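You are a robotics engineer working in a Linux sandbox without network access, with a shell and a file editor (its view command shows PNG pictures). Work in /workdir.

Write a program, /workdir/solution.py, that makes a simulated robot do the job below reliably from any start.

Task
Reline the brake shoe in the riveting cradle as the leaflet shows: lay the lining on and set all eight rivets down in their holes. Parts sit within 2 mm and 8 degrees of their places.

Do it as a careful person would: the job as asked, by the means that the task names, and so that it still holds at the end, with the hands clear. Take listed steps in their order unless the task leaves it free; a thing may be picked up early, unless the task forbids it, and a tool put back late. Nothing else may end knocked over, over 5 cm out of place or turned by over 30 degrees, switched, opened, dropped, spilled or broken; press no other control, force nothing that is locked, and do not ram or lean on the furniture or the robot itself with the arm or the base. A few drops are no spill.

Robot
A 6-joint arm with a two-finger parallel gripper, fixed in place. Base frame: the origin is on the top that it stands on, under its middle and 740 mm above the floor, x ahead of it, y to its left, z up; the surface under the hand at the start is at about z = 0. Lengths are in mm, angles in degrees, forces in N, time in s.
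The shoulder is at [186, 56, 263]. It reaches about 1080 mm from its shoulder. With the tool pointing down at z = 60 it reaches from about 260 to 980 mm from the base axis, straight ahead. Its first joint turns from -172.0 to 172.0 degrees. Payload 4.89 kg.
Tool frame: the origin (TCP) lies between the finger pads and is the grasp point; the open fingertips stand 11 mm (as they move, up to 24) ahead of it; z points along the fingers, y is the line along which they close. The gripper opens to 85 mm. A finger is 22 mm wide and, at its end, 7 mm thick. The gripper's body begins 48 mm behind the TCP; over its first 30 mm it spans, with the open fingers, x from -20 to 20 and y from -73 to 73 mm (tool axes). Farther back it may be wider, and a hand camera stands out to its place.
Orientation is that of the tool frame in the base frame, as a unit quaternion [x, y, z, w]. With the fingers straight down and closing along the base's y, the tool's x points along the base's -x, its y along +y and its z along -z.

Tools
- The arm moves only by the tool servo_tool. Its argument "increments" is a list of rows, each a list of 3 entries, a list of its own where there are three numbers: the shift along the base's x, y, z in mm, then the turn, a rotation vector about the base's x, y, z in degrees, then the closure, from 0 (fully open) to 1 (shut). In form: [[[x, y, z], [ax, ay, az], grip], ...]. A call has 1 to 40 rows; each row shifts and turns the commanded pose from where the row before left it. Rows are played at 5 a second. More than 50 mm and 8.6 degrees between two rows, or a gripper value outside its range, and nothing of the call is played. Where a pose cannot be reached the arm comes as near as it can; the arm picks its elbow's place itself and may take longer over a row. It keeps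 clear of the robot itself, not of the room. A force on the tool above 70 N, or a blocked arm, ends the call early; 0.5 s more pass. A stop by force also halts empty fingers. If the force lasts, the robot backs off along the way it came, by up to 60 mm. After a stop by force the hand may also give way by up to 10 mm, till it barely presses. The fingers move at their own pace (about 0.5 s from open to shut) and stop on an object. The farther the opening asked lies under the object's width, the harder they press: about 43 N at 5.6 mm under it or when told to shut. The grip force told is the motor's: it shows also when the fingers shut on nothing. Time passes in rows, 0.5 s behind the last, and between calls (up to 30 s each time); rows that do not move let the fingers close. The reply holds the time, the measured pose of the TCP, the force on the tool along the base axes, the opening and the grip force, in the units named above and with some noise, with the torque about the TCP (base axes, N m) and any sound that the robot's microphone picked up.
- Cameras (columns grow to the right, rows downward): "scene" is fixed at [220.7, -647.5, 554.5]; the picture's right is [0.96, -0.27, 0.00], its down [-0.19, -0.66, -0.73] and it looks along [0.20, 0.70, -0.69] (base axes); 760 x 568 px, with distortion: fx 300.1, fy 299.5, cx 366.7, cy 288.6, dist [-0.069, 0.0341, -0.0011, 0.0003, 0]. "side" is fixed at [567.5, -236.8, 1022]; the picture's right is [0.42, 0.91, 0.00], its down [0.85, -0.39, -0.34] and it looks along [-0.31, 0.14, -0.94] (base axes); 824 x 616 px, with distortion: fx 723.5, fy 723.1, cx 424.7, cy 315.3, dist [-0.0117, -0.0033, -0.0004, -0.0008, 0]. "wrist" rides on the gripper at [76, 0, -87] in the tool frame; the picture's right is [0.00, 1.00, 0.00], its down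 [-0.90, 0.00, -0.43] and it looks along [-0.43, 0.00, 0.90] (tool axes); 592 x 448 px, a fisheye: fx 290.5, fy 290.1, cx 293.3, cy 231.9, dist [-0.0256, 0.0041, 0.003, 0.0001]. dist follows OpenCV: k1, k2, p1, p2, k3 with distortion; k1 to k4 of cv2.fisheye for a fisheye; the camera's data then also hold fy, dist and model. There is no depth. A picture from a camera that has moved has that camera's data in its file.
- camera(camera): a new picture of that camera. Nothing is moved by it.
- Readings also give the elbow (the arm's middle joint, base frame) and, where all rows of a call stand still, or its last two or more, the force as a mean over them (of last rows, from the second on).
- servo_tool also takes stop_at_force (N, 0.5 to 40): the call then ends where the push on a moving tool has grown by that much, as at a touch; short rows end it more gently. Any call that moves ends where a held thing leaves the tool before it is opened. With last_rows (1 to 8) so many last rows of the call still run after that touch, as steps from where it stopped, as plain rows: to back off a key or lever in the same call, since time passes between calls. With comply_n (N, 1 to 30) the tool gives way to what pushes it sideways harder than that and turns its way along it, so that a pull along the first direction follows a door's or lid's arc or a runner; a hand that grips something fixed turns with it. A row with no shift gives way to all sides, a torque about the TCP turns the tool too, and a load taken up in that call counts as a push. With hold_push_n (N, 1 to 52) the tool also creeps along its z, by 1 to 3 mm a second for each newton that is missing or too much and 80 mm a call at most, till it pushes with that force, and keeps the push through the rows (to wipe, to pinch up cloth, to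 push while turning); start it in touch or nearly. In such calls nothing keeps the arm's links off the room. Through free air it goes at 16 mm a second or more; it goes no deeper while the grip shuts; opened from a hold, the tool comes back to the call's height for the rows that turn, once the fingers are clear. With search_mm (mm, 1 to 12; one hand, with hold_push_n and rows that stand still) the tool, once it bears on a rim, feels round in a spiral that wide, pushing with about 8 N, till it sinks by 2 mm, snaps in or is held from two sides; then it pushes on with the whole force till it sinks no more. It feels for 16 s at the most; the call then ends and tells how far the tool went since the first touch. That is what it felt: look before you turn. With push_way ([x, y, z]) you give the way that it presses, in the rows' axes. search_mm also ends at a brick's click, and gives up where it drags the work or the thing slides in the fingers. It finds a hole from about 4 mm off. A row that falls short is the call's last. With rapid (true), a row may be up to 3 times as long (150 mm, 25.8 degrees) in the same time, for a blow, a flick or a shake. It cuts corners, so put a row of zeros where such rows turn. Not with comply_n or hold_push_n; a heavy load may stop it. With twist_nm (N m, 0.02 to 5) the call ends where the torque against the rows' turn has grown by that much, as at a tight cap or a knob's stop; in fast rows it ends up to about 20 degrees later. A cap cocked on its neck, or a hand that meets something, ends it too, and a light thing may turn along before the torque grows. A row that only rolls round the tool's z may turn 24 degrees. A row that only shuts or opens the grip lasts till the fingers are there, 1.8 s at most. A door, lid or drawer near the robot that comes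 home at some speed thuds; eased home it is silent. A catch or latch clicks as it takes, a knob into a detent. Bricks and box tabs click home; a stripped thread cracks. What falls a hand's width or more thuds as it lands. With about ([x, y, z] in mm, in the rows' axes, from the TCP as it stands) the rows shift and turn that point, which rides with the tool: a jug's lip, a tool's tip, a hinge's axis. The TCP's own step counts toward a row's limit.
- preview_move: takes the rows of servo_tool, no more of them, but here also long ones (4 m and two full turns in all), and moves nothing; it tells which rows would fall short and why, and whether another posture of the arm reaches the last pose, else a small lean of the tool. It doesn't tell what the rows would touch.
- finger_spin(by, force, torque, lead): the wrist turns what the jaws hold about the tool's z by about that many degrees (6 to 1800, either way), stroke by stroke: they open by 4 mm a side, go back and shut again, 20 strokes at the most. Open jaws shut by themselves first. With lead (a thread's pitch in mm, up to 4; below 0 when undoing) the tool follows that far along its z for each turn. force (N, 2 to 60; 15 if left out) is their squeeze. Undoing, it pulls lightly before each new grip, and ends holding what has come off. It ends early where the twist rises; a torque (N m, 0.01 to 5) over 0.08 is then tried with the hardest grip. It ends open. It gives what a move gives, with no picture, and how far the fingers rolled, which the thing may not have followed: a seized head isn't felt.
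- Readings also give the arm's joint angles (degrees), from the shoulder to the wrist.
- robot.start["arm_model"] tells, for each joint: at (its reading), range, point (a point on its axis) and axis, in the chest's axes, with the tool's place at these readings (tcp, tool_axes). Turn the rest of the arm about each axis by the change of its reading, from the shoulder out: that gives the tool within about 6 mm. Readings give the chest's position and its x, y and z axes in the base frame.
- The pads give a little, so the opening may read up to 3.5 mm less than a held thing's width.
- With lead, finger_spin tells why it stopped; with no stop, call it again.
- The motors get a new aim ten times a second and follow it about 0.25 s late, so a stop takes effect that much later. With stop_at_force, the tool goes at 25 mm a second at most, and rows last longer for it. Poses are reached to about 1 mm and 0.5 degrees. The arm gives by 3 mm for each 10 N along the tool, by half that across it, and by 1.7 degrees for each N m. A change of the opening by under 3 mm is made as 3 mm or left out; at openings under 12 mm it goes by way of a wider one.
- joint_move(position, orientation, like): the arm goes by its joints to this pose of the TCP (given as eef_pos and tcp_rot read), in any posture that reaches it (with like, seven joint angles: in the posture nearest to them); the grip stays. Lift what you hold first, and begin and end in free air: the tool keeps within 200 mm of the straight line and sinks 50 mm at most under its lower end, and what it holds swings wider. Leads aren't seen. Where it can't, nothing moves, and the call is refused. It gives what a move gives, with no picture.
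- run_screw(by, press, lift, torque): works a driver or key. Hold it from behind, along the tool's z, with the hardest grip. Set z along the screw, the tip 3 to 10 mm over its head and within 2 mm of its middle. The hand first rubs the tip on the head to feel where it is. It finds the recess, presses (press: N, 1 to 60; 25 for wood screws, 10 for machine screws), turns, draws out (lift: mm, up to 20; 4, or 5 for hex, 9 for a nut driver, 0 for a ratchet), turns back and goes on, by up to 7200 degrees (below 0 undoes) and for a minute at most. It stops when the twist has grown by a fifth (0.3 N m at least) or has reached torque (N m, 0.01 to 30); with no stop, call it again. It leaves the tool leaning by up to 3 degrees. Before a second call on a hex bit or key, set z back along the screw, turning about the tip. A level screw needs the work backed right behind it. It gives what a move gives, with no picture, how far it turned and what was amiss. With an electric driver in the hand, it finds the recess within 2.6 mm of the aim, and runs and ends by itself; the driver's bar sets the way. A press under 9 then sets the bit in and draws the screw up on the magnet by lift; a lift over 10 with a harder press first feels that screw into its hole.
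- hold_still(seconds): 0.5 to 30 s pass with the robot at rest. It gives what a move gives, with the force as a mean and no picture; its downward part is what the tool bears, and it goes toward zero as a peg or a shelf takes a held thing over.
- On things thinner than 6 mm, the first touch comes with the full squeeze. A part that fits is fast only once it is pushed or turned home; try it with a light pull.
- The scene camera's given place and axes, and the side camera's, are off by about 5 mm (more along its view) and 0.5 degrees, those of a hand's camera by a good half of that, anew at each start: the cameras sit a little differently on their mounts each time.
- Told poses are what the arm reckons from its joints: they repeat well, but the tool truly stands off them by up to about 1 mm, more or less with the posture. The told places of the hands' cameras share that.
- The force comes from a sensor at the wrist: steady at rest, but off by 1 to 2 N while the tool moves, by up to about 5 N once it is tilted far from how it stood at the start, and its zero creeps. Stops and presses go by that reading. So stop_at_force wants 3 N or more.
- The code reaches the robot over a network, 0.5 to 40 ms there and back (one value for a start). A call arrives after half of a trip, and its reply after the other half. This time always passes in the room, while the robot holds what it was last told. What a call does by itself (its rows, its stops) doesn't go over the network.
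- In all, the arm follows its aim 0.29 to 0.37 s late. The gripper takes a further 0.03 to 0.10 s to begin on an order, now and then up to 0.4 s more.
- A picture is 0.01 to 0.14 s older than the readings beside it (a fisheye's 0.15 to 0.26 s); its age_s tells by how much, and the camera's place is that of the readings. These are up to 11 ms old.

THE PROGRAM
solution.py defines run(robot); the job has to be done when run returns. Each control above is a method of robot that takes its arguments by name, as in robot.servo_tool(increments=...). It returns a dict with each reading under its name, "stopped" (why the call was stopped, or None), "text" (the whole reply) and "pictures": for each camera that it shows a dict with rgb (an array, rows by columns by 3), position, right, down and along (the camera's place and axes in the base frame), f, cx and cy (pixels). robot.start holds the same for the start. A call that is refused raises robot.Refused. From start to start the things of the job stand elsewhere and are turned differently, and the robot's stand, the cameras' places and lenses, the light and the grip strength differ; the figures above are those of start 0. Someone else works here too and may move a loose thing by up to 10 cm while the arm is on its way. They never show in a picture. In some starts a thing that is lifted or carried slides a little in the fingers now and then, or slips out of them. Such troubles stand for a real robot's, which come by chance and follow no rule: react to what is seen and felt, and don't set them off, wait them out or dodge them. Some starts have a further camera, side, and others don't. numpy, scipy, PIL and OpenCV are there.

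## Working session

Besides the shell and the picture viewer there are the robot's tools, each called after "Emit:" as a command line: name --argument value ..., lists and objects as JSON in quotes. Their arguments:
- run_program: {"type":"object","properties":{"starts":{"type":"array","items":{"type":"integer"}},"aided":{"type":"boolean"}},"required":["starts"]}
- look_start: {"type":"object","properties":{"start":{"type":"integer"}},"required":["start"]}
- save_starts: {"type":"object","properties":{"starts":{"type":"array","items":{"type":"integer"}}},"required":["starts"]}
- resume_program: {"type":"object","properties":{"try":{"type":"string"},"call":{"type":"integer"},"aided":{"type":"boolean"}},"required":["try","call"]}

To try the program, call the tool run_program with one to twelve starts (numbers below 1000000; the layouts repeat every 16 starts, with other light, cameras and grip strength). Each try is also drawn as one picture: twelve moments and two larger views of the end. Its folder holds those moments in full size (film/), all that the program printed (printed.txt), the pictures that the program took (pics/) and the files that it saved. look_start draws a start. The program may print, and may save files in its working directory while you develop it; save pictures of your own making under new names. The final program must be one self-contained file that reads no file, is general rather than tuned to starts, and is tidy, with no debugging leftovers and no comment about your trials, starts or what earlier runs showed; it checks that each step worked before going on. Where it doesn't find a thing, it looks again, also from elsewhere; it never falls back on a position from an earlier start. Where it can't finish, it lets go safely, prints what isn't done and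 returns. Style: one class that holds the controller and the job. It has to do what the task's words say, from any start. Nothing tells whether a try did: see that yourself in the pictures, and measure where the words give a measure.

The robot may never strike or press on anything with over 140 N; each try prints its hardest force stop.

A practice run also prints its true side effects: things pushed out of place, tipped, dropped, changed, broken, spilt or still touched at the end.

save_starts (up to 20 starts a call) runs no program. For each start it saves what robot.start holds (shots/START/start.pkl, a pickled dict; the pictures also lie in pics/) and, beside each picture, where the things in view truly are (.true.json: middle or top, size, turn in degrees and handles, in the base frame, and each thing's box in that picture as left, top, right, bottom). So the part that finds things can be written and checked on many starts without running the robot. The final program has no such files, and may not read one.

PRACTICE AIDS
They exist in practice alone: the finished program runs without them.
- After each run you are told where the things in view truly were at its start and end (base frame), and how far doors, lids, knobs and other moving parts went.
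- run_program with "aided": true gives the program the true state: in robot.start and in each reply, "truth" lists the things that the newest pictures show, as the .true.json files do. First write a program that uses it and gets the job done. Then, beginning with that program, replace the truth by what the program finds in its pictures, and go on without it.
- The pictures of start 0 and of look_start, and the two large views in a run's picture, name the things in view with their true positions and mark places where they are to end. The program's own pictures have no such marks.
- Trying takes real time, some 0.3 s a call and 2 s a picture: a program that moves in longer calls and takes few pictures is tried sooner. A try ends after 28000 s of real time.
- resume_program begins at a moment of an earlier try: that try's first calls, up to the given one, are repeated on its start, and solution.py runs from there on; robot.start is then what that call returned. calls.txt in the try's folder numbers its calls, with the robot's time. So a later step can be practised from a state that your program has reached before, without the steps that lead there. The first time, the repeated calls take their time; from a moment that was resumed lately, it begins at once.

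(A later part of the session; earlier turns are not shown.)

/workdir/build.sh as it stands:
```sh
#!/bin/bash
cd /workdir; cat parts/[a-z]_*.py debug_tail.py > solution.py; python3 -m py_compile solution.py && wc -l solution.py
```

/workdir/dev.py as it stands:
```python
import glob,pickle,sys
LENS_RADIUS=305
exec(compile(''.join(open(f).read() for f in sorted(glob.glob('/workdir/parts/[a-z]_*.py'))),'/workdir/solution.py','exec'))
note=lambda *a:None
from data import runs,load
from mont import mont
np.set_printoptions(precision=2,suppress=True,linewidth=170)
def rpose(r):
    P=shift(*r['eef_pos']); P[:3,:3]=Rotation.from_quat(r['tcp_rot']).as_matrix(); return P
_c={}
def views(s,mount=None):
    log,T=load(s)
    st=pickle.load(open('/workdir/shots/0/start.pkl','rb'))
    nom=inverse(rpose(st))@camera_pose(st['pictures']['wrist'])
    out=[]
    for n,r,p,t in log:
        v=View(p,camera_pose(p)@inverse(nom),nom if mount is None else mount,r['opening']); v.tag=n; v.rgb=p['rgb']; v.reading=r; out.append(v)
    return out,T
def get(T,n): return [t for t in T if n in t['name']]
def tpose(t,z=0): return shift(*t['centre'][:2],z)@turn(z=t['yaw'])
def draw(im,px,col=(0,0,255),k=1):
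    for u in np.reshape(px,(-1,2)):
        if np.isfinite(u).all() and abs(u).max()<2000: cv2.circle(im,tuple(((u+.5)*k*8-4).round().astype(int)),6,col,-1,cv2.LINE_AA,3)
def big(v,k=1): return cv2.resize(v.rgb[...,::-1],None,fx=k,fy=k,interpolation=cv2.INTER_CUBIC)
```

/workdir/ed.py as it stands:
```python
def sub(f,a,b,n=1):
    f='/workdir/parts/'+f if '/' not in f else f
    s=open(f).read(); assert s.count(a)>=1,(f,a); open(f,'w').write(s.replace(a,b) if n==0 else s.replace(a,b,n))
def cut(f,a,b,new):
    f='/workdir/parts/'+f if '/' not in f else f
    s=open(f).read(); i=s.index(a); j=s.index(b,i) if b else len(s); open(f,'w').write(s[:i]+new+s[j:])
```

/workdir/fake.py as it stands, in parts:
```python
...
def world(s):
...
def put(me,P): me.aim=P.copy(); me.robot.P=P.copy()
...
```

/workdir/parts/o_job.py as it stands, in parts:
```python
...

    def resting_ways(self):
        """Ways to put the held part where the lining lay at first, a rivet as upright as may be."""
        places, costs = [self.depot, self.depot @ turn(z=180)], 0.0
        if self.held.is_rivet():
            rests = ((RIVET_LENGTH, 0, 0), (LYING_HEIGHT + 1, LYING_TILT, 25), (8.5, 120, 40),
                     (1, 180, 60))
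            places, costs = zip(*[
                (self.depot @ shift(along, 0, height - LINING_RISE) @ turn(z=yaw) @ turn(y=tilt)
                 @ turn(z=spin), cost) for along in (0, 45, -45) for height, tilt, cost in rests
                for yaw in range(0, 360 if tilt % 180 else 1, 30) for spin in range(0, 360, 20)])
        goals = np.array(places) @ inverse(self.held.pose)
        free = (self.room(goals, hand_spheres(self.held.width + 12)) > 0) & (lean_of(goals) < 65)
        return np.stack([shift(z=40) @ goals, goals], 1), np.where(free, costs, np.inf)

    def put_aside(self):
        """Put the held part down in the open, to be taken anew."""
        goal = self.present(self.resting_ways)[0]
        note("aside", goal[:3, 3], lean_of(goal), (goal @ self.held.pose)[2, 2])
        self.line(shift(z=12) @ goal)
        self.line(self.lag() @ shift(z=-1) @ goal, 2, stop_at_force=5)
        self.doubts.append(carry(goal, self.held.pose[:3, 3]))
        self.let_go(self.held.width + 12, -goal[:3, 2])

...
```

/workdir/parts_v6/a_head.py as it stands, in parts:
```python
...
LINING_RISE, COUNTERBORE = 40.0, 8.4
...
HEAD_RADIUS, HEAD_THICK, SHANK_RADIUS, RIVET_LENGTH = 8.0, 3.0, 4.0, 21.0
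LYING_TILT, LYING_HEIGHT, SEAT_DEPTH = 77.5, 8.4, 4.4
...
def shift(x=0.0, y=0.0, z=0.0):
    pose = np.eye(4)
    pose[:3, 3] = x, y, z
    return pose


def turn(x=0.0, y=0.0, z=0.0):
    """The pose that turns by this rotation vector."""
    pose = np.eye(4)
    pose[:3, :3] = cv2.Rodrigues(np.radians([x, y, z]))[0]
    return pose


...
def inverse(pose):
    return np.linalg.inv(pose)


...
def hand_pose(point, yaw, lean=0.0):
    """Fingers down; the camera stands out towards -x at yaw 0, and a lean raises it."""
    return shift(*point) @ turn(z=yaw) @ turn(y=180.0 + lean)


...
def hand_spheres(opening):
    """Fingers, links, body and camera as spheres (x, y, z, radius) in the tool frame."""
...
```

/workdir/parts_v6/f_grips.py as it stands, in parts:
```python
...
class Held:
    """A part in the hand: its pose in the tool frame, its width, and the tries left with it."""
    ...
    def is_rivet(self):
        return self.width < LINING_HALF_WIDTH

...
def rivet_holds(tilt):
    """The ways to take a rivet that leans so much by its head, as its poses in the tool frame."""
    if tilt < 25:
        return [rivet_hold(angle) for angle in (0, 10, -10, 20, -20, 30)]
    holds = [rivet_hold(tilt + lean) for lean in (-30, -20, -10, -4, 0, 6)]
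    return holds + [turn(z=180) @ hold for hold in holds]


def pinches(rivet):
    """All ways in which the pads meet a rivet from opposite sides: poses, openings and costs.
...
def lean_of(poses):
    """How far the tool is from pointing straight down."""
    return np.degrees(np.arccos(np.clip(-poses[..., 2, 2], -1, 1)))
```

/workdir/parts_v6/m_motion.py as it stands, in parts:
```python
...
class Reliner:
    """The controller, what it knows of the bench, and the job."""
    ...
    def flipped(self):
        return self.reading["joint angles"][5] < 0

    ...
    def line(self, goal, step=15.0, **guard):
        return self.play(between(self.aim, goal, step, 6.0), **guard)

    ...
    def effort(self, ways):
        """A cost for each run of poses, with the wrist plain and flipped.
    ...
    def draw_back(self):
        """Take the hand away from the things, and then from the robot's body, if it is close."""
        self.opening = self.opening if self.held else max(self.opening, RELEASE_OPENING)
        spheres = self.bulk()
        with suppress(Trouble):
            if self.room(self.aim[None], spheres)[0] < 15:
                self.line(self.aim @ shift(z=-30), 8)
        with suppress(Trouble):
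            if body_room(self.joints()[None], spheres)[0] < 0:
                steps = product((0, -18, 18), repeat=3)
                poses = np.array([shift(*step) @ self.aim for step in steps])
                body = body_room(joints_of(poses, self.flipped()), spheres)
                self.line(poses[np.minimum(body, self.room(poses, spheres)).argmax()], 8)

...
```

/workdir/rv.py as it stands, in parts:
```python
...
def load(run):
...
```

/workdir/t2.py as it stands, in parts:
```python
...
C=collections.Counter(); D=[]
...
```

View /workdir/runs/029_start6/film.png

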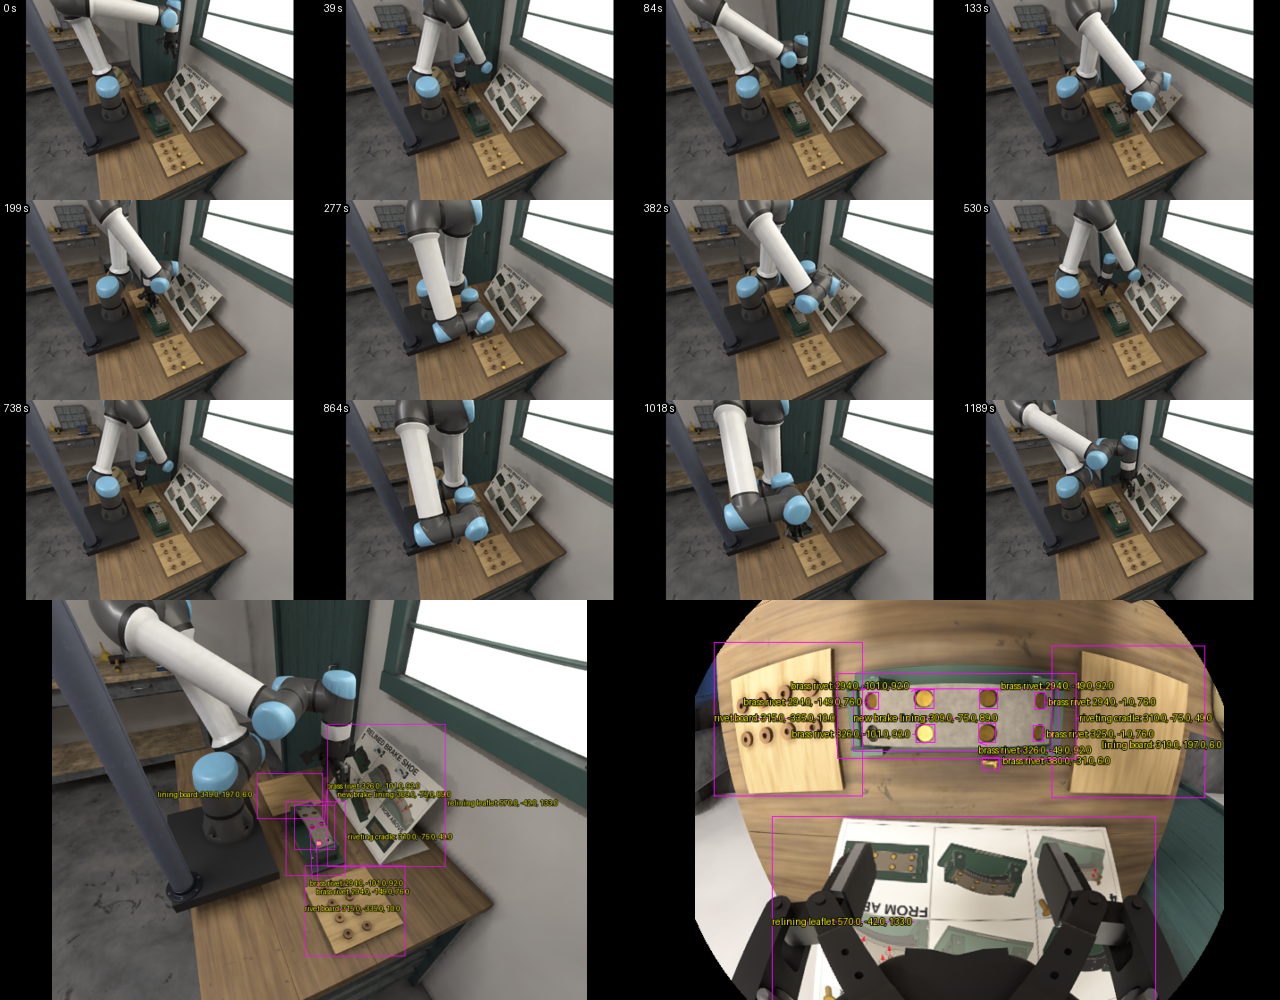

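```bash
cd /workdir && cat ed.py && cat t12.py | head -40 && cat fake.py | head -40
```

```text
def sub(f,a,b,n=1):
    f='/workdir/parts/'+f if '/' not in f else f
    s=open(f).read(); assert s.count(a)>=1,(f,a); open(f,'w').write(s.replace(a,b) if n==0 else s.replace(a,b,n))
def cut(f,a,b,new):
    f='/workdir/parts/'+f if '/' not in f else f
    s=open(f).read(); i=s.index(a); j=s.index(b,i) if b else len(s); open(f,'w').write(s[:i]+new+s[j:])
from rv import *
vs,st=load('027_start38')
me=Reliner.__new__(Reliner); me.__dict__.update(st)
V=vs[26:29]; p=np.array([303,-229,12.]); P=shift(303,-229,21)
print(me.grounds_at(p),len(best_views(V,p)),[s.round() for s in brass_spots(V,np.array([326,-100,100.]),130) if np.linalg.norm(s-p)<25])
r=rivet_near(V,p,me.grounds_at(p)); print(r[0][:3,3],r[0][2,2],r[1])
sheet([crop(v,p,30,4,[(edge_pixels(v,rivet_outline,P[None])[0][0],(0,0,255))]) for v in V],3)
"""the controller against a kinematic stand-in, with true places"""
import glob,pickle,json
open('/tmp/all.py','w').write(''.join(open(f).read() for f in sorted(glob.glob('/workdir/parts/[a-z]_*.py')))); exec(compile(open('/tmp/all.py').read(),'/tmp/all.py','exec'))
np.set_printoptions(precision=1,suppress=True,linewidth=170)
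def note(*a): pass
ST=pickle.load(open('/workdir/shots/0/start.pkl','rb'))
class Fake:
    Refused=KeyError
    def __init__(s): s.start=dict(ST); s.P=None; s.rows=0
    def preview_move(s,increments): return dict(text='ok')
    def servo_tool(s,increments,**k):
        for m,r,g in increments:
            s.P[:3,:3]=turn(*r)[:3,:3]@s.P[:3,:3]; s.P[:3,3]+=m; s.rows+=1
        return dict(eef_pos=s.P[:3,3].tolist(),tcp_rot=Rotation.from_matrix(s.P[:3,:3]).as_quat(),stopped=None,opening=max(85*(1-g),16),force=[0,0,0])
def truth(s):
    T={}
    for f in glob.glob(f'/workdir/shots/{s}/pics/*.true.json'):
        d=json.load(open(f)); d=d if isinstance(d,list) else d['things']
        for t in d: T[(t['name'],tuple(t.get('centre',t.get('middle'))))]=t
    return list(T.values())
def world(s):
    from data import load
    T=load(s)[1]
    r=Fake(); me=Reliner(r); r.P=me.aim.copy()
    g=lambda n:[t for t in T if t['name'].endswith(n)]
    P=lambda t,z=0:shift(*t['centre'][:2],z)@turn(z=t['yaw'])
    me.cradle=P(g('cradle')[0],98)
    if me.cradle[:2,1]@(me.cradle[:2,3]-SHOULDER[:2])<0: me.cradle=me.cradle@turn(z=180)
    me.lining=me.cradle@shift(z=11); me.loose_lining=P(g('lining')[0],52)
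    lf=g('leaflet')[0]; me.leaflet=P(lf)@shift(y=-101)
    me.boards=[(P(g('rivet board')[0]),RIVET_BOARD_HALF,BUSHES),(P(g('lining board')[0]),LINING_BOARD_HALF,())]
    me.truth=g('rivet')
    for t in me.truth:
        if t['tilt']<30: me.rivets.append(Rivet(shift(*t['centre'][:2],t['foot_top_z'][1]),.9))
    return me
def put(me,P): me.aim=P.copy(); me.robot.P=P.copy()
def note_truth(*a): pass
```

```bash
cd /workdir && cat > t15.py <<'E'
"""is there always a way to put a rivet down, however it is held?"""
from fake import *
import time,collections
rng=np.random.default_rng(1)
for s in (0,6,11):
    me=world(s); me.depot=me.loose_lining; me.reading=dict(me.reading); me.reading['joint angles']=[0,0,0,0,0,90,0]
    put(me,hand_pose((300,0,200),0)); C=collections.Counter(); t0=time.time()
    for k in range(40):
        tilt=rng.choice([0,30,60,77.5,77.5,100,130,180])
        R=shift(300,0,20)@turn(z=rng.uniform(0,360))@turn(y=tilt)
        if k%2:
            g,o,c=pinches(R); i=rng.integers(len(g)); held=inverse(g[i])@R; w=rng.choice([6,16,20])
        else:
            H=rivet_holds(tilt); held=H[rng.integers(len(H))]; p=held[:3,3]
            held=shift(*rng.uniform(-3,3,3)*(1,0,1))@shift(*p)@turn(rng.uniform(-8,8),rng.uniform(-25,25))@shift(*-p)@held; w=16
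        me.held=Held(held,w)
        ways,costs=me.resting_ways(); tot=costs+me.effort(ways)
        i=np.unravel_index(tot.argmin(),tot.shape)
        if not np.isfinite(tot[i]): C['none']+=1; continue
        P=ways[i[1],1]@held; C[(round(P[2,3]-12),round(lean_of(P@turn(x=180))))]+=1
    print(s,dict(C),(time.time()-t0)/40)
E
python3 t15.py
python3 - <<'E'
import sys; sys.path.insert(0,'/workdir')
from ed import *
sub('o_job.py','''        """Ways to put the held part where the lining lay at first, a rivet as upright as may be."""
''','''        """Ways to put the held part where the lining lay at first, a rivet as upright as may be.

        Where the fingers stand out beyond a rivet, it is let go just above the board.
        """
''')
sub('o_job.py','''            rests = ((RIVET_LENGTH, 0, 0), (LYING_HEIGHT + 1, LYING_TILT, 25), (8.5, 120, 40),
                     (1, 180, 60))
''','''            rests = ((RIVET_LENGTH, 0, 0), (LYING_HEIGHT + 1, LYING_TILT, 25), (8.5, 120, 40),
                     (LYING_HEIGHT + 5, 90, 45), (1, 180, 60), (LYING_HEIGHT + 12, 105, 70))
''')
sub('m_motion.py','''            if self.room(self.aim[None], spheres)[0] < 15:
                self.line(self.aim @ shift(z=-30), 8)
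''','''            poses = np.array([self.aim, self.aim @ shift(z=-30), shift(z=30) @ self.aim])
            room = self.room(poses, spheres)
            if room[0] < 15:
                self.line(poses[room.argmax()], 8)
''')
E
python3 t15.py
```

```text
Traceback (most recent call last):
  File "/workdir/t15.py", line 6, in <module>
    me=world(s); me.depot=me.loose_lining; me.reading=dict(me.reading); me.reading['joint angles']=[0,0,0,0,0,90,0]
  File "/workdir/fake.py", line 23, in world
    T=load(s)[1]
      ~~~~^^^
  File "/workdir/data.py", line 7, in load
    def load(s): return pickle.load(open(runs()[s],'rb'))
                                         ~~~~~~^^^
KeyError: 0
Traceback (most recent call last):
  File "/workdir/t15.py", line 6, in <module>
    me=world(s); me.depot=me.loose_lining; me.reading=dict(me.reading); me.reading['joint angles']=[0,0,0,0,0,90,0]
  File "/workdir/fake.py", line 23, in world
    T=load(s)[1]
      ~~~~^^^
  File "/workdir/data.py", line 7, in load
    def load(s): return pickle.load(open(runs()[s],'rb'))
                                         ~~~~~~^^^
KeyError: 0
```

```bash
cd /workdir && cat rv.py && cat > t15.py <<'E'
"""is there always a way to put a rivet down, however it is held?"""
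from rv import *
import time,collections
rng=np.random.default_rng(1)
for run,dep in (('029_start40',(300,189,-95)),('029_start6',(299,197,-90)),('029_start11',(53,356,-45))):
    vs,st=load(run); me=Reliner.__new__(Reliner); me.__dict__.update(st); me.rivets=[]; me.mishaps=[]
    me.depot=shift(dep[0],dep[1],52)@turn(z=dep[2]); me.reading={'joint angles':[0,0,0,0,0,90,0]}
    me.aim=hand_pose((300,0,200),0); C=collections.Counter(); t0=time.time()
    for k in range(40):
        tilt=rng.choice([0,30,60,77.5,77.5,100,130,180])
        R=shift(300,0,20)@turn(z=rng.uniform(0,360))@turn(y=tilt)
        if k%2:
            g,o,c=pinches(R); i=rng.integers(len(g)); held=inverse(g[i])@R; w=rng.choice([6,16,20])
        else:
            H=rivet_holds(tilt); held=H[rng.integers(len(H))]; p=held[:3,3]
            held=shift(*rng.uniform(-3,3,3)*(1,0,1))@shift(*p)@turn(rng.uniform(-8,8),rng.uniform(-25,25))@shift(*-p)@held; w=16
        me.held=Held(held,w)
        ways,costs=me.resting_ways(); tot=costs+me.effort(ways)
        i=np.unravel_index(tot.argmin(),tot.shape)
        if not np.isfinite(tot[i]): C['none']+=1; continue
        P=ways[i[1],1]@held; C[(round(P[2,3]-12),round(lean_of(P@turn(x=180))))]+=1
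    print(run,dict(C),(time.time()-t0)/40)
E
python3 t15.py
```

```text
"""helpers to inspect a run's views"""
import pickle,glob,sys,numpy as np,cv2
from dev import *
def load(run):
    d=sorted(glob.glob('/workdir/runs/%03d_*'%run if isinstance(run,int) else '/workdir/runs/'+run))
    d=d[0]
    V,mount,cradle,lining,leaflet,boards=pickle.load(open(d+'/views.pkl','rb'))
    class Lazy:
        def __len__(s): return len(V)
        def __getitem__(s,i):
            if isinstance(i,slice): return [s[k] for k in range(*i.indices(len(V)))]
            p,h,o,t,tr=V[i]; v=View(p,h,mount,o); v.rgb=p['rgb']; v.t=t; v.truth=tr; return v
    return Lazy(),dict(mount=mount,cradle=cradle,lining=lining,leaflet=leaflet,boards=boards)
def crop(v,point,r=60,K=4,draws=(),label=None):
    im=big(v,K)
    for px,col in draws: draw(im,px,col,K)
    c=v.project(np.array(point,float)).round().astype(int)
    im=cv2.copyMakeBorder(im,r*K*2,r*K*2,r*K*2,r*K*2,cv2.BORDER_CONSTANT)
    c=np.clip(c,[-r,-r],[592+r,448+r])
    im=im[(c[1]+r)*K:(c[1]+3*r)*K,(c[0]+r)*K:(c[0]+3*r)*K].copy()
    if label: cv2.putText(im,str(label),(5,20),0,.6,(0,255,0),2)
    return im
def sheet(ims,cols=3,f='v/a.png'):
    while len(ims)%cols: ims=ims+[np.zeros_like(ims[0])]
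    cv2.imwrite(f,np.vstack([np.hstack(ims[i:i+cols]) for i in range(0,len(ims),cols)]))
029_start40 {(9, 78): 14, (9, 120): 8, (21, 0): 10, (13, 90): 3, 'none': 3, (1, 180): 1, (20, 105): 1} 1.1718863427639008
029_start6 {(21, 0): 13, (8, 120): 3, (9, 120): 2, (9, 78): 12, (13, 90): 3, 'none': 6, (1, 180): 1} 1.1270581901073455
029_start11 {'none': 2, (9, 78): 11, (21, 0): 13, (9, 120): 2, (20, 105): 2, (8, 120): 7, (13, 90): 2, (9, 77): 1} 1.1115067183971405
```

```bash
cd /workdir && python3 - <<'E'
import sys; sys.path.insert(0,'/workdir')
from ed import *
cut('o_job.py','    def resting_ways(self):','    def put_aside(self):','''    def resting_ways(self):
        """Ways to put the held part where the lining lay at first, a rivet as upright as may be.

        Where the fingers stand out beyond the part, it is let go just above the board.
        """
        places = [(self.depot @ turn(z=yaw), 0) for yaw in (0, 180)]
        if self.held.is_rivet():
            rests = ((RIVET_LENGTH, 0, 0), (LYING_HEIGHT + 1, LYING_TILT, 25), (8.5, 120, 40),
                     (1, 180, 60))
            places = [
                (self.depot @ shift(along, 0, height - LINING_RISE) @ turn(z=yaw) @ turn(y=tilt)
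                 @ turn(z=spin), cost) for along in (0, 45, -45) for height, tilt, cost in rests
                for yaw in range(0, 360 if tilt % 180 else 1, 30) for spin in range(0, 360, 20)]
        goals, costs = map(np.array, zip(*[
            (shift(z=lift) @ place @ inverse(self.held.pose), cost + 9 * lift)
            for place, cost in places for lift in (0, 5, 12)]))
        free = lean_of(goals) < 65
        free[free] = self.room(goals[free], hand_spheres(self.held.width + 12)) > 0
        return np.stack([shift(z=40) @ goals, goals], 1), np.where(free, costs, np.inf)

''')
E
python3 t15.py
```

```text
029_start40 {(9, 78): 14, (9, 120): 8, (21, 0): 10, (14, 78): 2, (6, 180): 1, (26, 0): 1, (1, 180): 1, (21, 77): 1, (14, 120): 1, (14, 77): 1} 1.0601918280124665
029_start6 {(21, 0): 13, (8, 120): 3, (9, 120): 3, (9, 78): 12, (14, 78): 2, (26, 0): 5, (1, 180): 1, (21, 78): 1} 0.8109196841716766
029_start11 {(6, 180): 1, (9, 78): 11, (21, 0): 13, (9, 120): 2, (13, 120): 1, (8, 120): 9, (33, 0): 1, (9, 77): 1, (26, 0): 1} 0.7859899878501893
```

```bash
cd /workdir && ./build.sh && echo "SEED=11" >> solution.py && cat exp/e8.py >> solution.py && python3 -m py_compile solution.py
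```

```text
1890 solution.py
```

Emit:
run_program --starts '[40,6,0,1,4,5,7,8,10,12,14,27]' --aided true

```text
start 40: the program ran to its end; ended at 693 s after 441 calls; force stops 0; side effects: none; picture: runs/030_start40/film.png
truly, at the start (base frame, mm): new brake lining middle [300.0, 189.0, 32.0], turned -95.0 degrees; brass rivet middle [202.0, -404.0, 6.0], turned -90.0 degrees; brass rivet middle [341.0, -240.0, 22.0], turned 78.0 degrees; brass rivet middle [239.0, -457.0, 10.0], turned -71.0 degrees; brass rivet middle [320.0, -312.0, 22.0], turned -90.0 degrees; brass rivet middle [192.0, -454.0, 10.0], turned -143.0 degrees; brass rivet middle [320.0, -358.0, 22.0], turned -90.0 degrees; brass rivet middle [299.0, -466.0, 10.0], turned 95.0 degrees; brass rivet middle [391.0, -229.0, 10.0], turned 128.0 degrees; rivet board middle [315.0, -335.0, 10.0], turned -90.0 degrees
truly, at the end (base frame, mm): new brake lining middle [310.0, -75.0, 89.0], turned -90.0 degrees; brass rivet middle [294.0, -1.0, 77.0], turned 170.0 degrees; brass rivet middle [294.0, -50.0, 92.0], turned 79.0 degrees; brass rivet middle [326.0, -101.0, 92.0], turned -79.0 degrees; brass rivet middle [325.0, -50.0, 92.0], turned -80.0 degrees; brass rivet middle [325.0, -1.0, 77.0], turned -95.0 degrees; brass rivet middle [294.0, -149.0, 76.0], turned -88.0 degrees; brass rivet middle [326.0, -149.0, 76.0], turned 10.0 degrees; brass rivet middle [294.0, -101.0, 92.0], turned 95.0 degrees; riveting cradle middle [310.0, -75.0, 49.0], turned -90.0 degrees; relining leaflet middle [563.0, -41.0, 133.0], turned -93.0 degrees; rivet board middle [315.0, -335.0, 10.0], turned -90.0 degrees; lining board middle [320.0, 187.0, 6.0], turned -95.0 degrees

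start 6: the program ran to its end; ended at 732 s after 482 calls; force stops 0; side effects: none; picture: runs/030_start6/film.png
truly, at the start (base frame, mm): new brake lining middle [299.0, 197.0, 32.0], turned -90.0 degrees; brass rivet middle [224.0, -109.0, 10.0], turned 146.0 degrees; brass rivet middle [406.0, -443.0, 10.0], turned -170.0 degrees; brass rivet middle [210.0, -212.0, 10.0], turned 100.0 degrees; brass rivet middle [320.0, -312.0, 22.0], turned -90.0 degrees; brass rivet middle [304.0, -230.0, 10.0], turned -151.0 degrees; brass rivet middle [320.0, -358.0, 22.0], turned -90.0 degrees; brass rivet middle [303.0, -430.0, 22.0], turned -108.0 degrees; brass rivet middle [404.0, -158.0, 10.0], turned 147.0 degrees; relining leaflet middle [570.0, -42.0, 133.0], turned -93.0 degrees; lining board middle [319.0, 197.0, 6.0], turned -90.0 degrees; riveting cradle middle [310.0, -75.0, 49.0], turned -90.0 degrees
truly, at the end (base frame, mm): new brake lining middle [310.0, -75.0, 89.0], turned -90.0 degrees; brass rivet middle [326.0, -50.0, 92.0], turned 147.0 degrees; brass rivet middle [294.0, -1.0, 77.0], turned -103.0 degrees; brass rivet middle [326.0, -149.0, 76.0], turned -69.0 degrees; brass rivet middle [326.0, -101.0, 92.0], turned -79.0 degrees; brass rivet middle [294.0, -149.0, 76.0], turned -29.0 degrees; brass rivet middle [294.0, -101.0, 92.0], turned -101.0 degrees; brass rivet middle [326.0, -1.0, 77.0], turned 78.0 degrees; brass rivet middle [295.0, -50.0, 92.0], turned 124.0 degrees; riveting cradle middle [310.0, -75.0, 49.0], turned -90.0 degrees; rivet board middle [315.0, -335.0, 10.0], turned -89.0 degrees; relining leaflet middle [570.0, -42.0, 133.0], turned -93.0 degrees; lining board middle [319.0, 197.0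, 6.0], turned -90.0 degrees

start 0: the program ran to its end; ended at 1048 s after 817 calls; force stops 0; side effects: none; picture: runs/030_start0/film.png
truly, at the start (base frame, mm): new brake lining middle [286.0, 213.0, 32.0], turned -98.0 degrees; brass rivet middle [225.0, -30.0, 10.0], turned -107.0 degrees; brass rivet middle [396.0, -188.0, 10.0], turned 53.0 degrees; brass rivet middle [281.0, -229.0, 22.0], turned -98.0 degrees; brass rivet middle [348.0, -305.0, 22.0], turned -90.0 degrees; brass rivet middle [167.0, -301.0, 10.0], turned -59.0 degrees; brass rivet middle [348.0, -351.0, 22.0], turned -90.0 degrees; brass rivet middle [252.0, -377.0, 22.0], turned -80.0 degrees; brass rivet middle [427.0, -420.0, 22.0], turned 135.0 degrees; rivet board middle [343.0, -328.0, 10.0], turned -90.0 degrees
truly, at the end (base frame, mm): 
Stopped: no further rivet is found.
Not done: 1 of the eight rivets are not set.

start 1: the program ran to its end; ended at 1713 s after 1185 calls; force stops 0; side effects: none; picture: runs/030_start1/film.png
truly, at the start (base frame, mm): new brake lining middle [305.0, 244.0, 32.0], turned -83.0 degrees; brass rivet middle [225.0, -244.0, 22.0], turned -47.0 degrees; brass rivet middle [419.0, 35.0, 10.0], turned -69.0 degrees; brass rivet middle [260.0, -400.0, 22.0], turned -161.0 degrees; brass rivet middle [330.0, -275.0, 22.0], turned -81.0 degrees; brass rivet middle [209.0, -93.0, 10.0], turned 3.0 degrees; brass rivet middle [337.0, -320.0, 22.0], turned -81.0 degrees; brass rivet middle [185.0, -226.0, 10.0], turned 51.0 degrees; brass rivet middle [375.0, -288.0, 22.0], turned -79.0 degrees; lining board middle [325.0, 246.0, 6.0], turned -83.0 degrees; relining leaflet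 middle [569.0, -15.0, 133.0], turned -93.0 degrees; riveting cradle middle [310.0, -25.0, 49.0], turned -90.0 degrees
truly, at the end (base frame, mm): new brake lining middle [310.0, -25.0, 89.0], turned -90.0 degrees; brass rivet middle [294.0, -50.0, 92.0], turned -56.0 degrees; brass rivet middle [294.0, 1.0, 92.0], turned -76.0 degrees; brass rivet middle [326.0, 49.0, 76.0], turned 29.0 degrees; brass rivet middle [326.0, -50.0, 92.0], turned -78.0 degrees; brass rivet middle [455.0, -209.0, 6.0], turned 178.0 degrees; brass rivet middle [294.0, -99.0, 77.0], turned 170.0 degrees; brass rivet middle [326.0, 0.0, 92.0], turned 59.0 degrees; brass rivet middle [294.0, 49.0, 76.0], turned -31.0 degrees; beige shorts middle [178.0, 579.0, 36.0], its own corners (two of the hem, then the upper outer ends) [[128.0, 591.0, 1.0], [133.0, 474.0, 1.0], [244.0, 461.0, 4.0], [266.0, 610.0, 2.0]], the middle of its top edge [198.0, 503.0, 1.0], 17% lying open; lining board middle [325.0, 246.0, 6.0], turned -83.0 degrees; left trailer brakeshoe middle [294.0, 267.0, -146.0], turned -90.0 degrees; cam parts board middle [235.0, 209.0, -161.0], turned -90.0 degrees
Stopped: no further rivet is found.
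Not done: 1 of the eight rivets are not set.

start 4: the program ran to its end; ended at 563 s after 376 calls; force stops 0; side effects: none; picture: runs/030_start4/film.png
truly, at the start (base frame, mm): new brake lining middle [288.0, 291.0, 32.0], turned -91.0 degrees; brass rivet middle [263.0, -330.0, 22.0], turned 175.0 degrees; brass rivet middle [399.0, -258.0, 22.0], turned 79.0 degrees; brass rivet middle [183.0, -297.0, 10.0], turned 118.0 degrees; brass rivet middle [342.0, -212.0, 22.0], turned -93.0 degrees; brass rivet middle [190.0, -222.0, 10.0], turned -162.0 degrees; brass rivet middle [340.0, -258.0, 22.0], turned -93.0 degrees; brass rivet middle [292.0, -378.0, 10.0], turned -53.0 degrees; brass rivet middle [414.0, -350.0, 6.0], turned 8.0 degrees; relining leaflet middle [562.0, 49.0, 133.0], turned -88.0 degrees; riveting cradle middle [310.0, 25.0, 49.0], turned -90.0 degrees
truly, at the end (base frame, mm): new brake lining middle [310.0, 25.0, 89.0], turned -90.0 degrees; brass rivet middle [326.0, 99.0, 77.0], turned -128.0 degrees; brass rivet middle [326.0, -1.0, 92.0], turned 79.0 degrees; brass rivet middle [294.0, 99.0, 77.0], turned 169.0 degrees; brass rivet middle [326.0, 51.0, 92.0], turned -82.0 degrees; brass rivet middle [326.0, -49.0, 76.0], turned -170.0 degrees; brass rivet middle [295.0, -1.0, 92.0], turned -152.0 degrees; brass rivet middle [294.0, 50.0, 92.0], turned 15.0 degrees; brass rivet middle [295.0, -49.0, 76.0], turned 32.0 degrees; riveting cradle middle [310.0, 25.0, 49.0], turned -90.0 degrees; relining leaflet middle [562.0, 49.0, 133.0], turned -88.0 degrees; rivet board middle [336.0, -235.0, 10.0], turned -93.0 degrees; lining board middle [307.0, 290.0, 6.0], turned -91.0 degrees

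start 5: the program ran to its end; ended at 1325 s after 739 calls; force stops 0; side effects: none; picture: runs/030_start5/film.png
truly, at the start (base frame, mm): new brake lining middle [294.0, 209.0, 32.0], turned -91.0 degrees; brass rivet middle [212.0, -205.0, 10.0], turned -178.0 degrees; brass rivet middle [403.0, -9.0, 10.0], turned 104.0 degrees; brass rivet middle [238.0, -446.0, 6.0], turned 68.0 degrees; brass rivet middle [320.0, -312.0, 22.0], turned -90.0 degrees; brass rivet middle [286.0, -293.0, 22.0], turned 132.0 degrees; brass rivet middle [320.0, -358.0, 22.0], turned -90.0 degrees; brass rivet middle [179.0, -419.0, 10.0], turned 23.0 degrees; brass rivet middle [347.0, -442.0, 10.0], turned 125.0 degrees; rivet board middle [315.0, -335.0, 10.0], turned -90.0 degrees
truly, at the end (base frame, mm): new brake lining middle [311.0, -75.0, 89.0], turned -90.0 degrees; brass rivet middle [295.0, -101.0, 92.0], turned -145.0 degrees; brass rivet middle [326.0, -50.0, 92.0], turned 93.0 degrees; brass rivet middle [295.0, -1.0, 76.0], turned -53.0 degrees; brass rivet middle [295.0, -149.0, 76.0], turned 176.0 degrees; brass rivet middle [326.0, -1.0, 76.0], turned 170.0 degrees; brass rivet middle [295.0, -50.0, 92.0], turned 124.0 degrees; brass rivet middle [326.0, -101.0, 92.0], turned 32.0 degrees; brass rivet middle [224.0, -24.0, 6.0], turned -128.0 degrees; riveting cradle middle [310.0, -75.0, 49.0], turned -90.0 degrees; relining leaflet middle [575.0, -107.0, 133.0], turned -91.0 degrees; rivet board middle [315.0, -338.0, 10.0], turned -90.0 degrees; lining board middle [314.0, 209.0, 6.0], turned -91.0 degrees
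Stopped: the arm finds no free way.
Not done: 1 of the eight rivets are not set.

start 7: the program ran to its end; ended at 1169 s after 684 calls; force stops 0; side effects: none; picture: runs/030_start7/film.png
truly, at the start (base frame, mm): new brake lining middle [295.0, 285.0, 32.0], turned -90.0 degrees; brass rivet middle [272.0, -127.0, 10.0], turned 100.0 degrees; brass rivet middle [400.0, -289.0, 22.0], turned 125.0 degrees; brass rivet middle [225.0, -319.0, 22.0], turned 106.0 degrees; brass rivet middle [320.0, -212.0, 22.0], turned -90.0 degrees; brass rivet middle [192.0, -290.0, 10.0], turned 15.0 degrees; brass rivet middle [320.0, -258.0, 22.0], turned -90.0 degrees; brass rivet middle [217.0, -216.0, 22.0], turned -145.0 degrees; brass rivet middle [394.0, -18.0, 10.0], turned 151.0 degrees; relining leaflet middle [557.0, 12.0, 133.0], turned -84.0 degrees; riveting cradle middle [310.0, 25.0, 49.0], turned -90.0 degrees; lining board middle [315.0, 285.0, 6.0], turned -90.0 degrees
truly, at the end (base frame, mm): new brake lining middle [309.0, 25.0, 89.0], turned -90.0 degrees; brass rivet middle [311.0, 162.0, 6.0], turned 169.0 degrees; brass rivet middle [294.0, -49.0, 76.0], turned 53.0 degrees; brass rivet middle [294.0, 51.0, 92.0], turned 96.0 degrees; brass rivet middle [294.0, -1.0, 92.0], turned -56.0 degrees; brass rivet middle [325.0, 99.0, 77.0], turned 78.0 degrees; brass rivet middle [294.0, 99.0, 77.0], turned 31.0 degrees; brass rivet middle [325.0, 0.0, 92.0], turned -78.0 degrees; brass rivet middle [325.0, 51.0, 92.0], turned 148.0 degrees; lining board middle [315.0, 284.0, 6.0], turned -90.0 degrees; riveting cradle middle [310.0, 25.0, 49.0], turned -90.0 degrees; relining leaflet middle [557.0, 12.0, 133.0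], turned -84.0 degrees
Stopped: a rivet lies where the fingers cannot take it.
Not done: 1 of the eight rivets are not set.

start 8: the program ran to its end; ended at 483 s after 305 calls; force stops 0; side effects: none; picture: runs/030_start8/film.png
truly, at the start (base frame, mm): new brake lining middle [300.0, 189.0, 32.0], turned -95.0 degrees; brass rivet middle [202.0, -404.0, 6.0], turned -90.0 degrees; brass rivet middle [341.0, -240.0, 22.0], turned 78.0 degrees; brass rivet middle [239.0, -457.0, 10.0], turned -71.0 degrees; brass rivet middle [320.0, -312.0, 22.0], turned -90.0 degrees; brass rivet middle [192.0, -454.0, 10.0], turned -143.0 degrees; brass rivet middle [320.0, -358.0, 22.0], turned -90.0 degrees; brass rivet middle [299.0, -466.0, 10.0], turned 95.0 degrees; brass rivet middle [391.0, -229.0, 10.0], turned 128.0 degrees; rivet board middle [315.0, -335.0, 10.0], turned -90.0 degrees; riveting cradle middle [310.0, -75.0, 49.0], turned -90.0 degrees
truly, at the end (base frame, mm): new brake lining middle [310.0, -75.0, 89.0], turned -90.0 degrees; brass rivet middle [294.0, -149.0, 77.0], turned -9.0 degrees; brass rivet middle [326.0, -149.0, 77.0], turned -139.0 degrees; brass rivet middle [294.0, -1.0, 76.0], turned 170.0 degrees; brass rivet middle [294.0, -100.0, 92.0], turned -90.0 degrees; brass rivet middle [326.0, -1.0, 76.0], turned 55.0 degrees; brass rivet middle [326.0, -100.0, 92.0], turned 56.0 degrees; brass rivet middle [294.0, -49.0, 92.0], turned 100.0 degrees; brass rivet middle [326.0, -49.0, 92.0], turned 122.0 degrees; riveting cradle middle [310.0, -75.0, 49.0], turned -90.0 degrees; relining leaflet middle [563.0, -41.0, 133.0], turned -93.0 degrees; rivet board middle [315.0, -335.0, 10.0], turned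 -90.0 degrees; lining board middle [320.0, 187.0, 6.0], turned -95.0 degrees

start 10: the program ran to its end; ended at 733 s after 455 calls; force stops 0; side effects: none; picture: runs/030_start10/film.png
truly, at the start (base frame, mm): new brake lining middle [299.0, 195.0, 32.0], turned -99.0 degrees; brass rivet middle [304.0, -232.0, 10.0], turned -24.0 degrees; brass rivet middle [412.0, -146.0, 10.0], turned -179.0 degrees; brass rivet middle [202.0, -478.0, 10.0], turned 174.0 degrees; brass rivet middle [340.0, -317.0, 22.0], turned -87.0 degrees; brass rivet middle [180.0, -394.0, 10.0], turned -39.0 degrees; brass rivet middle [342.0, -363.0, 22.0], turned -87.0 degrees; brass rivet middle [232.0, -179.0, 10.0], turned -124.0 degrees; brass rivet middle [373.0, -444.0, 10.0], turned -180.0 degrees; rivet board middle [336.0, -340.0, 10.0], turned -87.0 degrees; relining leaflet middle [572.0, -101.0, 133.0], turned -90.0 degrees; riveting cradle middle [310.0, -75.0, 49.0], turned -90.0 degrees
truly, at the end (base frame, mm): new brake lining middle [310.0, -74.0, 89.0], turned -90.0 degrees; brass rivet middle [294.0, -1.0, 76.0], turned 31.0 degrees; brass rivet middle [294.0, -149.0, 77.0], turned 53.0 degrees; brass rivet middle [326.0, -1.0, 76.0], turned 170.0 degrees; brass rivet middle [326.0, -100.0, 92.0], turned -11.0 degrees; brass rivet middle [294.0, -100.0, 92.0], turned -59.0 degrees; brass rivet middle [326.0, -149.0, 77.0], turned -78.0 degrees; brass rivet middle [326.0, -49.0, 92.0], turned -79.0 degrees; brass rivet middle [294.0, -49.0, 92.0], turned -174.0 degrees; riveting cradle middle [310.0, -75.0, 49.0], turned -90.0 degrees; relining leaflet middle [572.0, -101.0, 133.0], turned -90.0 degrees; rivet board middle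 [336.0, -340.0, 10.0], turned -87.0 degrees; lining board middle [319.0, 192.0, 6.0], turned -99.0 degrees

start 12: the program ran to its end; ended at 553 s after 361 calls; force stops 0; side effects: none; picture: runs/030_start12/film.png
truly, at the start (base frame, mm): new brake lining middle [295.0, 185.0, 32.0], turned -90.0 degrees; brass rivet middle [179.0, -344.0, 10.0], turned 88.0 degrees; brass rivet middle [391.0, -350.0, 22.0], turned 92.0 degrees; brass rivet middle [198.0, -278.0, 10.0], turned -95.0 degrees; brass rivet middle [353.0, -326.0, 22.0], turned -89.0 degrees; brass rivet middle [197.0, -477.0, 10.0], turned -113.0 degrees; brass rivet middle [354.0, -372.0, 22.0], turned -89.0 degrees; brass rivet middle [265.0, -277.0, 22.0], turned -92.0 degrees; brass rivet middle [429.0, -300.0, 22.0], turned -13.0 degrees; rivet board middle [348.0, -350.0, 10.0], turned -89.0 degrees
truly, at the end (base frame, mm): new brake lining middle [310.0, -75.0, 89.0], turned -90.0 degrees; brass rivet middle [326.0, -1.0, 77.0], turned -170.0 degrees; brass rivet middle [326.0, -101.0, 92.0], turned 78.0 degrees; brass rivet middle [326.0, -149.0, 76.0], turned -31.0 degrees; brass rivet middle [326.0, -49.0, 92.0], turned -90.0 degrees; brass rivet middle [294.0, -149.0, 76.0], turned -78.0 degrees; brass rivet middle [295.0, -1.0, 77.0], turned -30.0 degrees; brass rivet middle [295.0, -49.0, 92.0], turned -101.0 degrees; brass rivet middle [294.0, -101.0, 92.0], turned -38.0 degrees; riveting cradle middle [310.0, -75.0, 49.0], turned -90.0 degrees; relining leaflet middle [582.0, -84.0, 133.0], turned -90.0 degrees; rivet board middle [349.0, -350.0, 10.0], turned -89.0 degrees; lining board middle [315.0, 185.0, 6.0], turned -90.0 degrees

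start 14: the program ran to its end; ended at 827 s after 547 calls; force stops 0; side effects: none; picture: runs/030_start14/film.png
truly, at the start (base frame, mm): new brake lining middle [305.0, 297.0, 32.0], turned -93.0 degrees; brass rivet middle [227.0, -44.0, 10.0], turned -122.0 degrees; brass rivet middle [399.0, -30.0, 10.0], turned -152.0 degrees; brass rivet middle [266.0, -126.0, 10.0], turned 65.0 degrees; brass rivet middle [331.0, -224.0, 22.0], turned -99.0 degrees; brass rivet middle [213.0, -327.0, 22.0], turned -169.0 degrees; brass rivet middle [324.0, -270.0, 22.0], turned -99.0 degrees; brass rivet middle [254.0, -217.0, 22.0], turned 172.0 degrees; brass rivet middle [360.0, -274.0, 22.0], turned -25.0 degrees; relining leaflet middle [569.0, 38.0, 133.0], turned -93.0 degrees; lining board middle [325.0, 296.0, 6.0], turned -93.0 degrees; riveting cradle middle [310.0, 25.0, 49.0], turned -90.0 degrees
truly, at the end (base frame, mm): new brake lining middle [310.0, 25.0, 89.0], turned -90.0 degrees; brass rivet middle [326.0, -49.0, 76.0], turned -34.0 degrees; brass rivet middle [294.0, 50.0, 92.0], turned -101.0 degrees; brass rivet middle [326.0, 99.0, 77.0], turned 160.0 degrees; brass rivet middle [325.0, 50.0, 92.0], turned -81.0 degrees; brass rivet middle [458.0, -52.0, 6.0], turned -3.0 degrees; brass rivet middle [294.0, 99.0, 77.0], turned -28.0 degrees; brass rivet middle [294.0, -1.0, 92.0], turned 169.0 degrees; brass rivet middle [294.0, -49.0, 76.0], turned 31.0 degrees; riveting cradle middle [310.0, 25.0, 49.0], turned -90.0 degrees; relining leaflet middle [569.0, 38.0, 133.0], turned -93.0 degrees; lining board middle [325.0, 298.0, 6.0], turned -93.0 degrees; rivet board middle [322.0, -246.0, 10.0], turned -99.0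 degrees
Stopped: a rivet lies where the fingers cannot take it.
Not done: 1 of the eight rivets are not set.

start 27: the program ran to its end; ended at 1989 s after 1272 calls; force stops 0; side effects: none; picture: runs/030_start27/film.png
truly, at the start (base frame, mm): new brake lining middle [53.0, 356.0, 32.0], turned -45.0 degrees; brass rivet middle [195.0, 109.0, 10.0], turned 122.0 degrees; brass rivet middle [576.0, -66.0, 10.0], turned 143.0 degrees; brass rivet middle [532.0, -102.0, 22.0], turned -16.0 degrees; brass rivet middle [474.0, 14.0, 22.0], turned -41.0 degrees; brass rivet middle [433.0, -72.0, 22.0], turned -133.0 degrees; brass rivet middle [508.0, -16.0, 22.0], turned -41.0 degrees; brass rivet middle [460.0, -124.0, 10.0], turned -52.0 degrees; brass rivet middle [505.0, 111.0, 22.0], turned -52.0 degrees; relining leaflet middle [435.0, 384.0, 133.0], turned -45.0 degrees; riveting cradle middle [272.0, 166.0, 49.0], turned -45.0 degrees; lining board middle [67.0, 371.0, 6.0], turned -45.0 degrees
truly, at the end (base frame, mm): new brake lining middle [273.0, 167.0, 89.0], turned -45.0 degrees; brass rivet middle [140.0, 94.0, 6.0], turned 112.0 degrees; brass rivet middle [279.0, 137.0, 92.0], turned 121.0 degrees; brass rivet middle [231.0, 230.0, 76.0], turned 147.0 degrees; brass rivet middle [209.0, 208.0, 76.0], turned 14.0 degrees; brass rivet middle [243.0, 174.0, 92.0], turned -56.0 degrees; brass rivet middle [302.0, 160.0, 92.0], turned -41.0 degrees; brass rivet middle [266.0, 196.0, 92.0], turned -19.0 degrees; brass rivet middle [314.0, 103.0, 76.0], turned -57.0 degrees; beige shorts middle [-248.0, 500.0, 36.0], its own corners (two of the hem, then the upper outer ends) [[-292.0, 473.0, 1.0], [-205.0,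 394.0, 1.0], [-118.0, 463.0, 4.0], [-208.0, 584.0, 2.0]], the middle of its top edge [-181.0, 461.0, 1.0], 17% lying open; lining board middle [67.0, 371.0, 6.0], turned -45.0 degrees; left trailer brakeshoe middle [55.0, 362.0, -146.0], turned -45.0 degrees; cam parts board middle [54.0, 279.0, -161.0], turned -45.0 degrees
Stopped: no further rivet is found.
Not done: 1 of the eight rivets are not set.
```

```bash
cd /workdir; for s in 0 1 5 7 14 27; do echo == $s; grep "DROP\|slipped" runs/030_start$s/notes.txt | cut -c1-120; grep TRUE runs/030_start$s/notes.txt | cut -d' ' -f4- | cut -c1-40 | uniq -c | tail -n 8; done
```

```text
== 0
113s c73 #16 DROP [170.8 5.7 152.0]
116s c75 #16 TROUBLE a part slipped out of the fingers
181s c124 #26 DROP [37.0 -16.1 159.2]
184s c126 #26 TROUBLE a part slipped out of the fingers
224s c159 #33 DROP [41.3 26.0 169.6]
227s c161 #33 TROUBLE a part slipped out of the fingers
349s c246 #52 DROP [-176.0 -12.5 91.2]
352s c248 #52 TROUBLE a part slipped out of the fingers
434s c291 #61 TROUBLE a part slipped out of the fingers
      1 TRUE [-10.8 14.4 25.6] 180 found 99
      1 TRUE [-238.9 -20.5 17.6] 77 found 0.38
      1 TRUE [237.2 8.3 21.6] 180 found 1.42
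      1 TRUE [-10.8 14.4 25.6] 180 found 99
      1 TRUE [-197.9 -22.6 17.6] 77 found 0.33
      1 TRUE [237.2 8.3 21.6] 180 found 1.42
      1 TRUE [-10.8 14.4 25.6] 180 found 99
      1 TRUE [-326.9 -44.5 17.6] 77 found 0.44
== 1
139s c91 #20 DROP [-36.3 -15.0 158.9]
142s c93 #20 TROUBLE a part slipped out of the fingers
190s c122 #27 DROP [-32.4 -11.0 165.2]
193s c124 #27 TROUBLE a part slipped out of the fingers
227s c144 #31 DROP [62.2 -89.2 130.3]
230s c146 #31 TROUBLE a part slipped out of the fingers
342s c224 #47 DROP [168.8 159.1 351.0]
345s c226 #47 TROUBLE a part slipped out of the fingers
      1 TRUE [184.3 145.5 5.6] 77 found 1.50
      1 TRUE [184.3 145.5 5.6] 77 found 1.53
      1 TRUE [184.3 145.5 5.6] 77 found 1.39
      1 TRUE [184.3 145.5 5.6] 77 found 3.47
      1 TRUE [184.3 145.5 5.6] 77 found 2.44
      2 TRUE [184.3 145.5 5.6] 77 found 99
      1 TRUE [184.3 145.5 5.6] 77 found 6.11
      9 TRUE [184.3 145.5 5.6] 77 found 99
== 5
45s c27 #5 TROUBLE a part slipped out of the fingers
274s c171 #35 DROP [187.7 -49.1 110.7]
276s c173 #35 TROUBLE a part slipped out of the fingers
298s c191 #39 DROP [36.2 17.2 159.2]
301s c193 #39 TROUBLE a part slipped out of the fingers
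388s c246 #50 DROP [77.9 123.3 104.7]
391s c248 #50 TROUBLE a part slipped out of the fingers
417s c266 #54 DROP [-18.4 25.9 166.5]
420s c268 #54 TROUBLE a part slipped out of the fingers
636s c408 #86 TROUBLE a part slipped out of the fingers
      1 TRUE [-50.7 -84.9 6.7] 77 found 3.89
      1 TRUE [-50.7 -84.9 6.7] 77 found 2.11
      1 TRUE [-50.7 -84.9 6.7] 77 found 1.17
      1 TRUE [-50.7 -84.9 6.7] 77 found 0.56
      1 TRUE [-50.7 -84.9 6.7] 77 found 1.29
      1 TRUE [-50.7 -84.9 6.7] 77 found 1.55
      1 TRUE [-50.7 -84.9 6.7] 77 found 0.74
      1 TRUE [-50.7 -84.9 6.7] 77 found 3.83
== 7
163s c104 #22 DROP [94.6 -20.1 161.4]
166s c106 #22 TROUBLE a part slipped out of the fingers
278s c179 #37 DROP [-72.8 5.0 159.2]
281s c181 #37 TROUBLE a part slipped out of the fingers
338s c214 #44 DROP [-38.2 76.7 162.6]
340s c216 #44 TROUBLE a part slipped out of the fingers
371s c234 #48 DROP [-233.7 14.6 139.9]
374s c236 #48 TROUBLE a part slipped out of the fingers
      1 TRUE [-138.0 1.8 5.4] 77 found 0.87
      1 TRUE [-138.0 1.8 5.4] 77 found 0.94
      1 TRUE [-138.0 1.8 5.4] 77 found 0.48
      1 TRUE [-138.0 1.8 5.4] 77 found 0.61
      1 TRUE [-138.0 1.8 5.4] 77 found 0.75
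      1 TRUE [-137.0 1.8 5.4] 77 found 0.86
      1 TRUE [-137.0 1.8 5.4] 77 found 0.73
      1 TRUE [-137.0 1.8 5.4] 77 found 0.69
== 14
114s c74 #16 DROP [-34.2 0.6 199.4]
117s c76 #16 TROUBLE a part slipped out of the fingers
185s c125 #28 DROP [-36.4 17.8 203.6]
188s c127 #28 TROUBLE a part slipped out of the fingers
277s c190 #41 DROP [-102.8 15.8 139.6]
280s c192 #41 TROUBLE a part slipped out of the fingers
343s c235 #50 DROP [-82.8 17.6 180.4]
346s c237 #50 TROUBLE a part slipped out of the fingers
      1 TRUE [76.8 148.2 5.6] 77 found 2.66
      1 TRUE [76.8 148.2 5.6] 77 found 1.16
      1 TRUE [76.8 148.2 5.6] 77 found 0.98
      1 TRUE [76.8 148.2 5.6] 77 found 1.14
      1 TRUE [76.8 148.2 5.6] 77 found 2.45
      1 TRUE [76.8 148.2 5.6] 77 found 1.43
      1 TRUE [76.8 148.2 5.6] 77 found 1.64
      1 TRUE [76.8 148.2 5.6] 77 found 1.31
== 27
127s c74 #16 DROP [33.5 31.3 161.4]
130s c76 #16 TROUBLE a part slipped out of the fingers
242s c145 #34 DROP [-89.9 72.8 89.0]
245s c147 #34 TROUBLE a part slipped out of the fingers
372s c226 #50 DROP [-246.3 15.7 104.6]
374s c228 #50 TROUBLE a part slipped out of the fingers
444s c271 #57 DROP [105.6 -8.0 152.5]
447s c273 #57 TROUBLE a part slipped out of the fingers
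528s c318 #70 TROUBLE a part slipped out of the fingers
      2 TRUE [-44.1 -143.8 5.9] 77 found 99
      1 TRUE [-44.1 -143.8 5.9] 77 found 3.51
      1 TRUE [-44.1 -143.8 5.9] 77 found 4.04
      8 TRUE [-44.1 -143.8 5.9] 77 found 99
      1 TRUE [-44.1 -143.8 5.9] 77 found 3.69
      9 TRUE [-44.1 -143.8 5.9] 77 found 99
      1 TRUE [-44.1 -143.8 5.9] 77 found 3.26
      8 TRUE [-44.1 -143.8 5.9] 77 found 99
```

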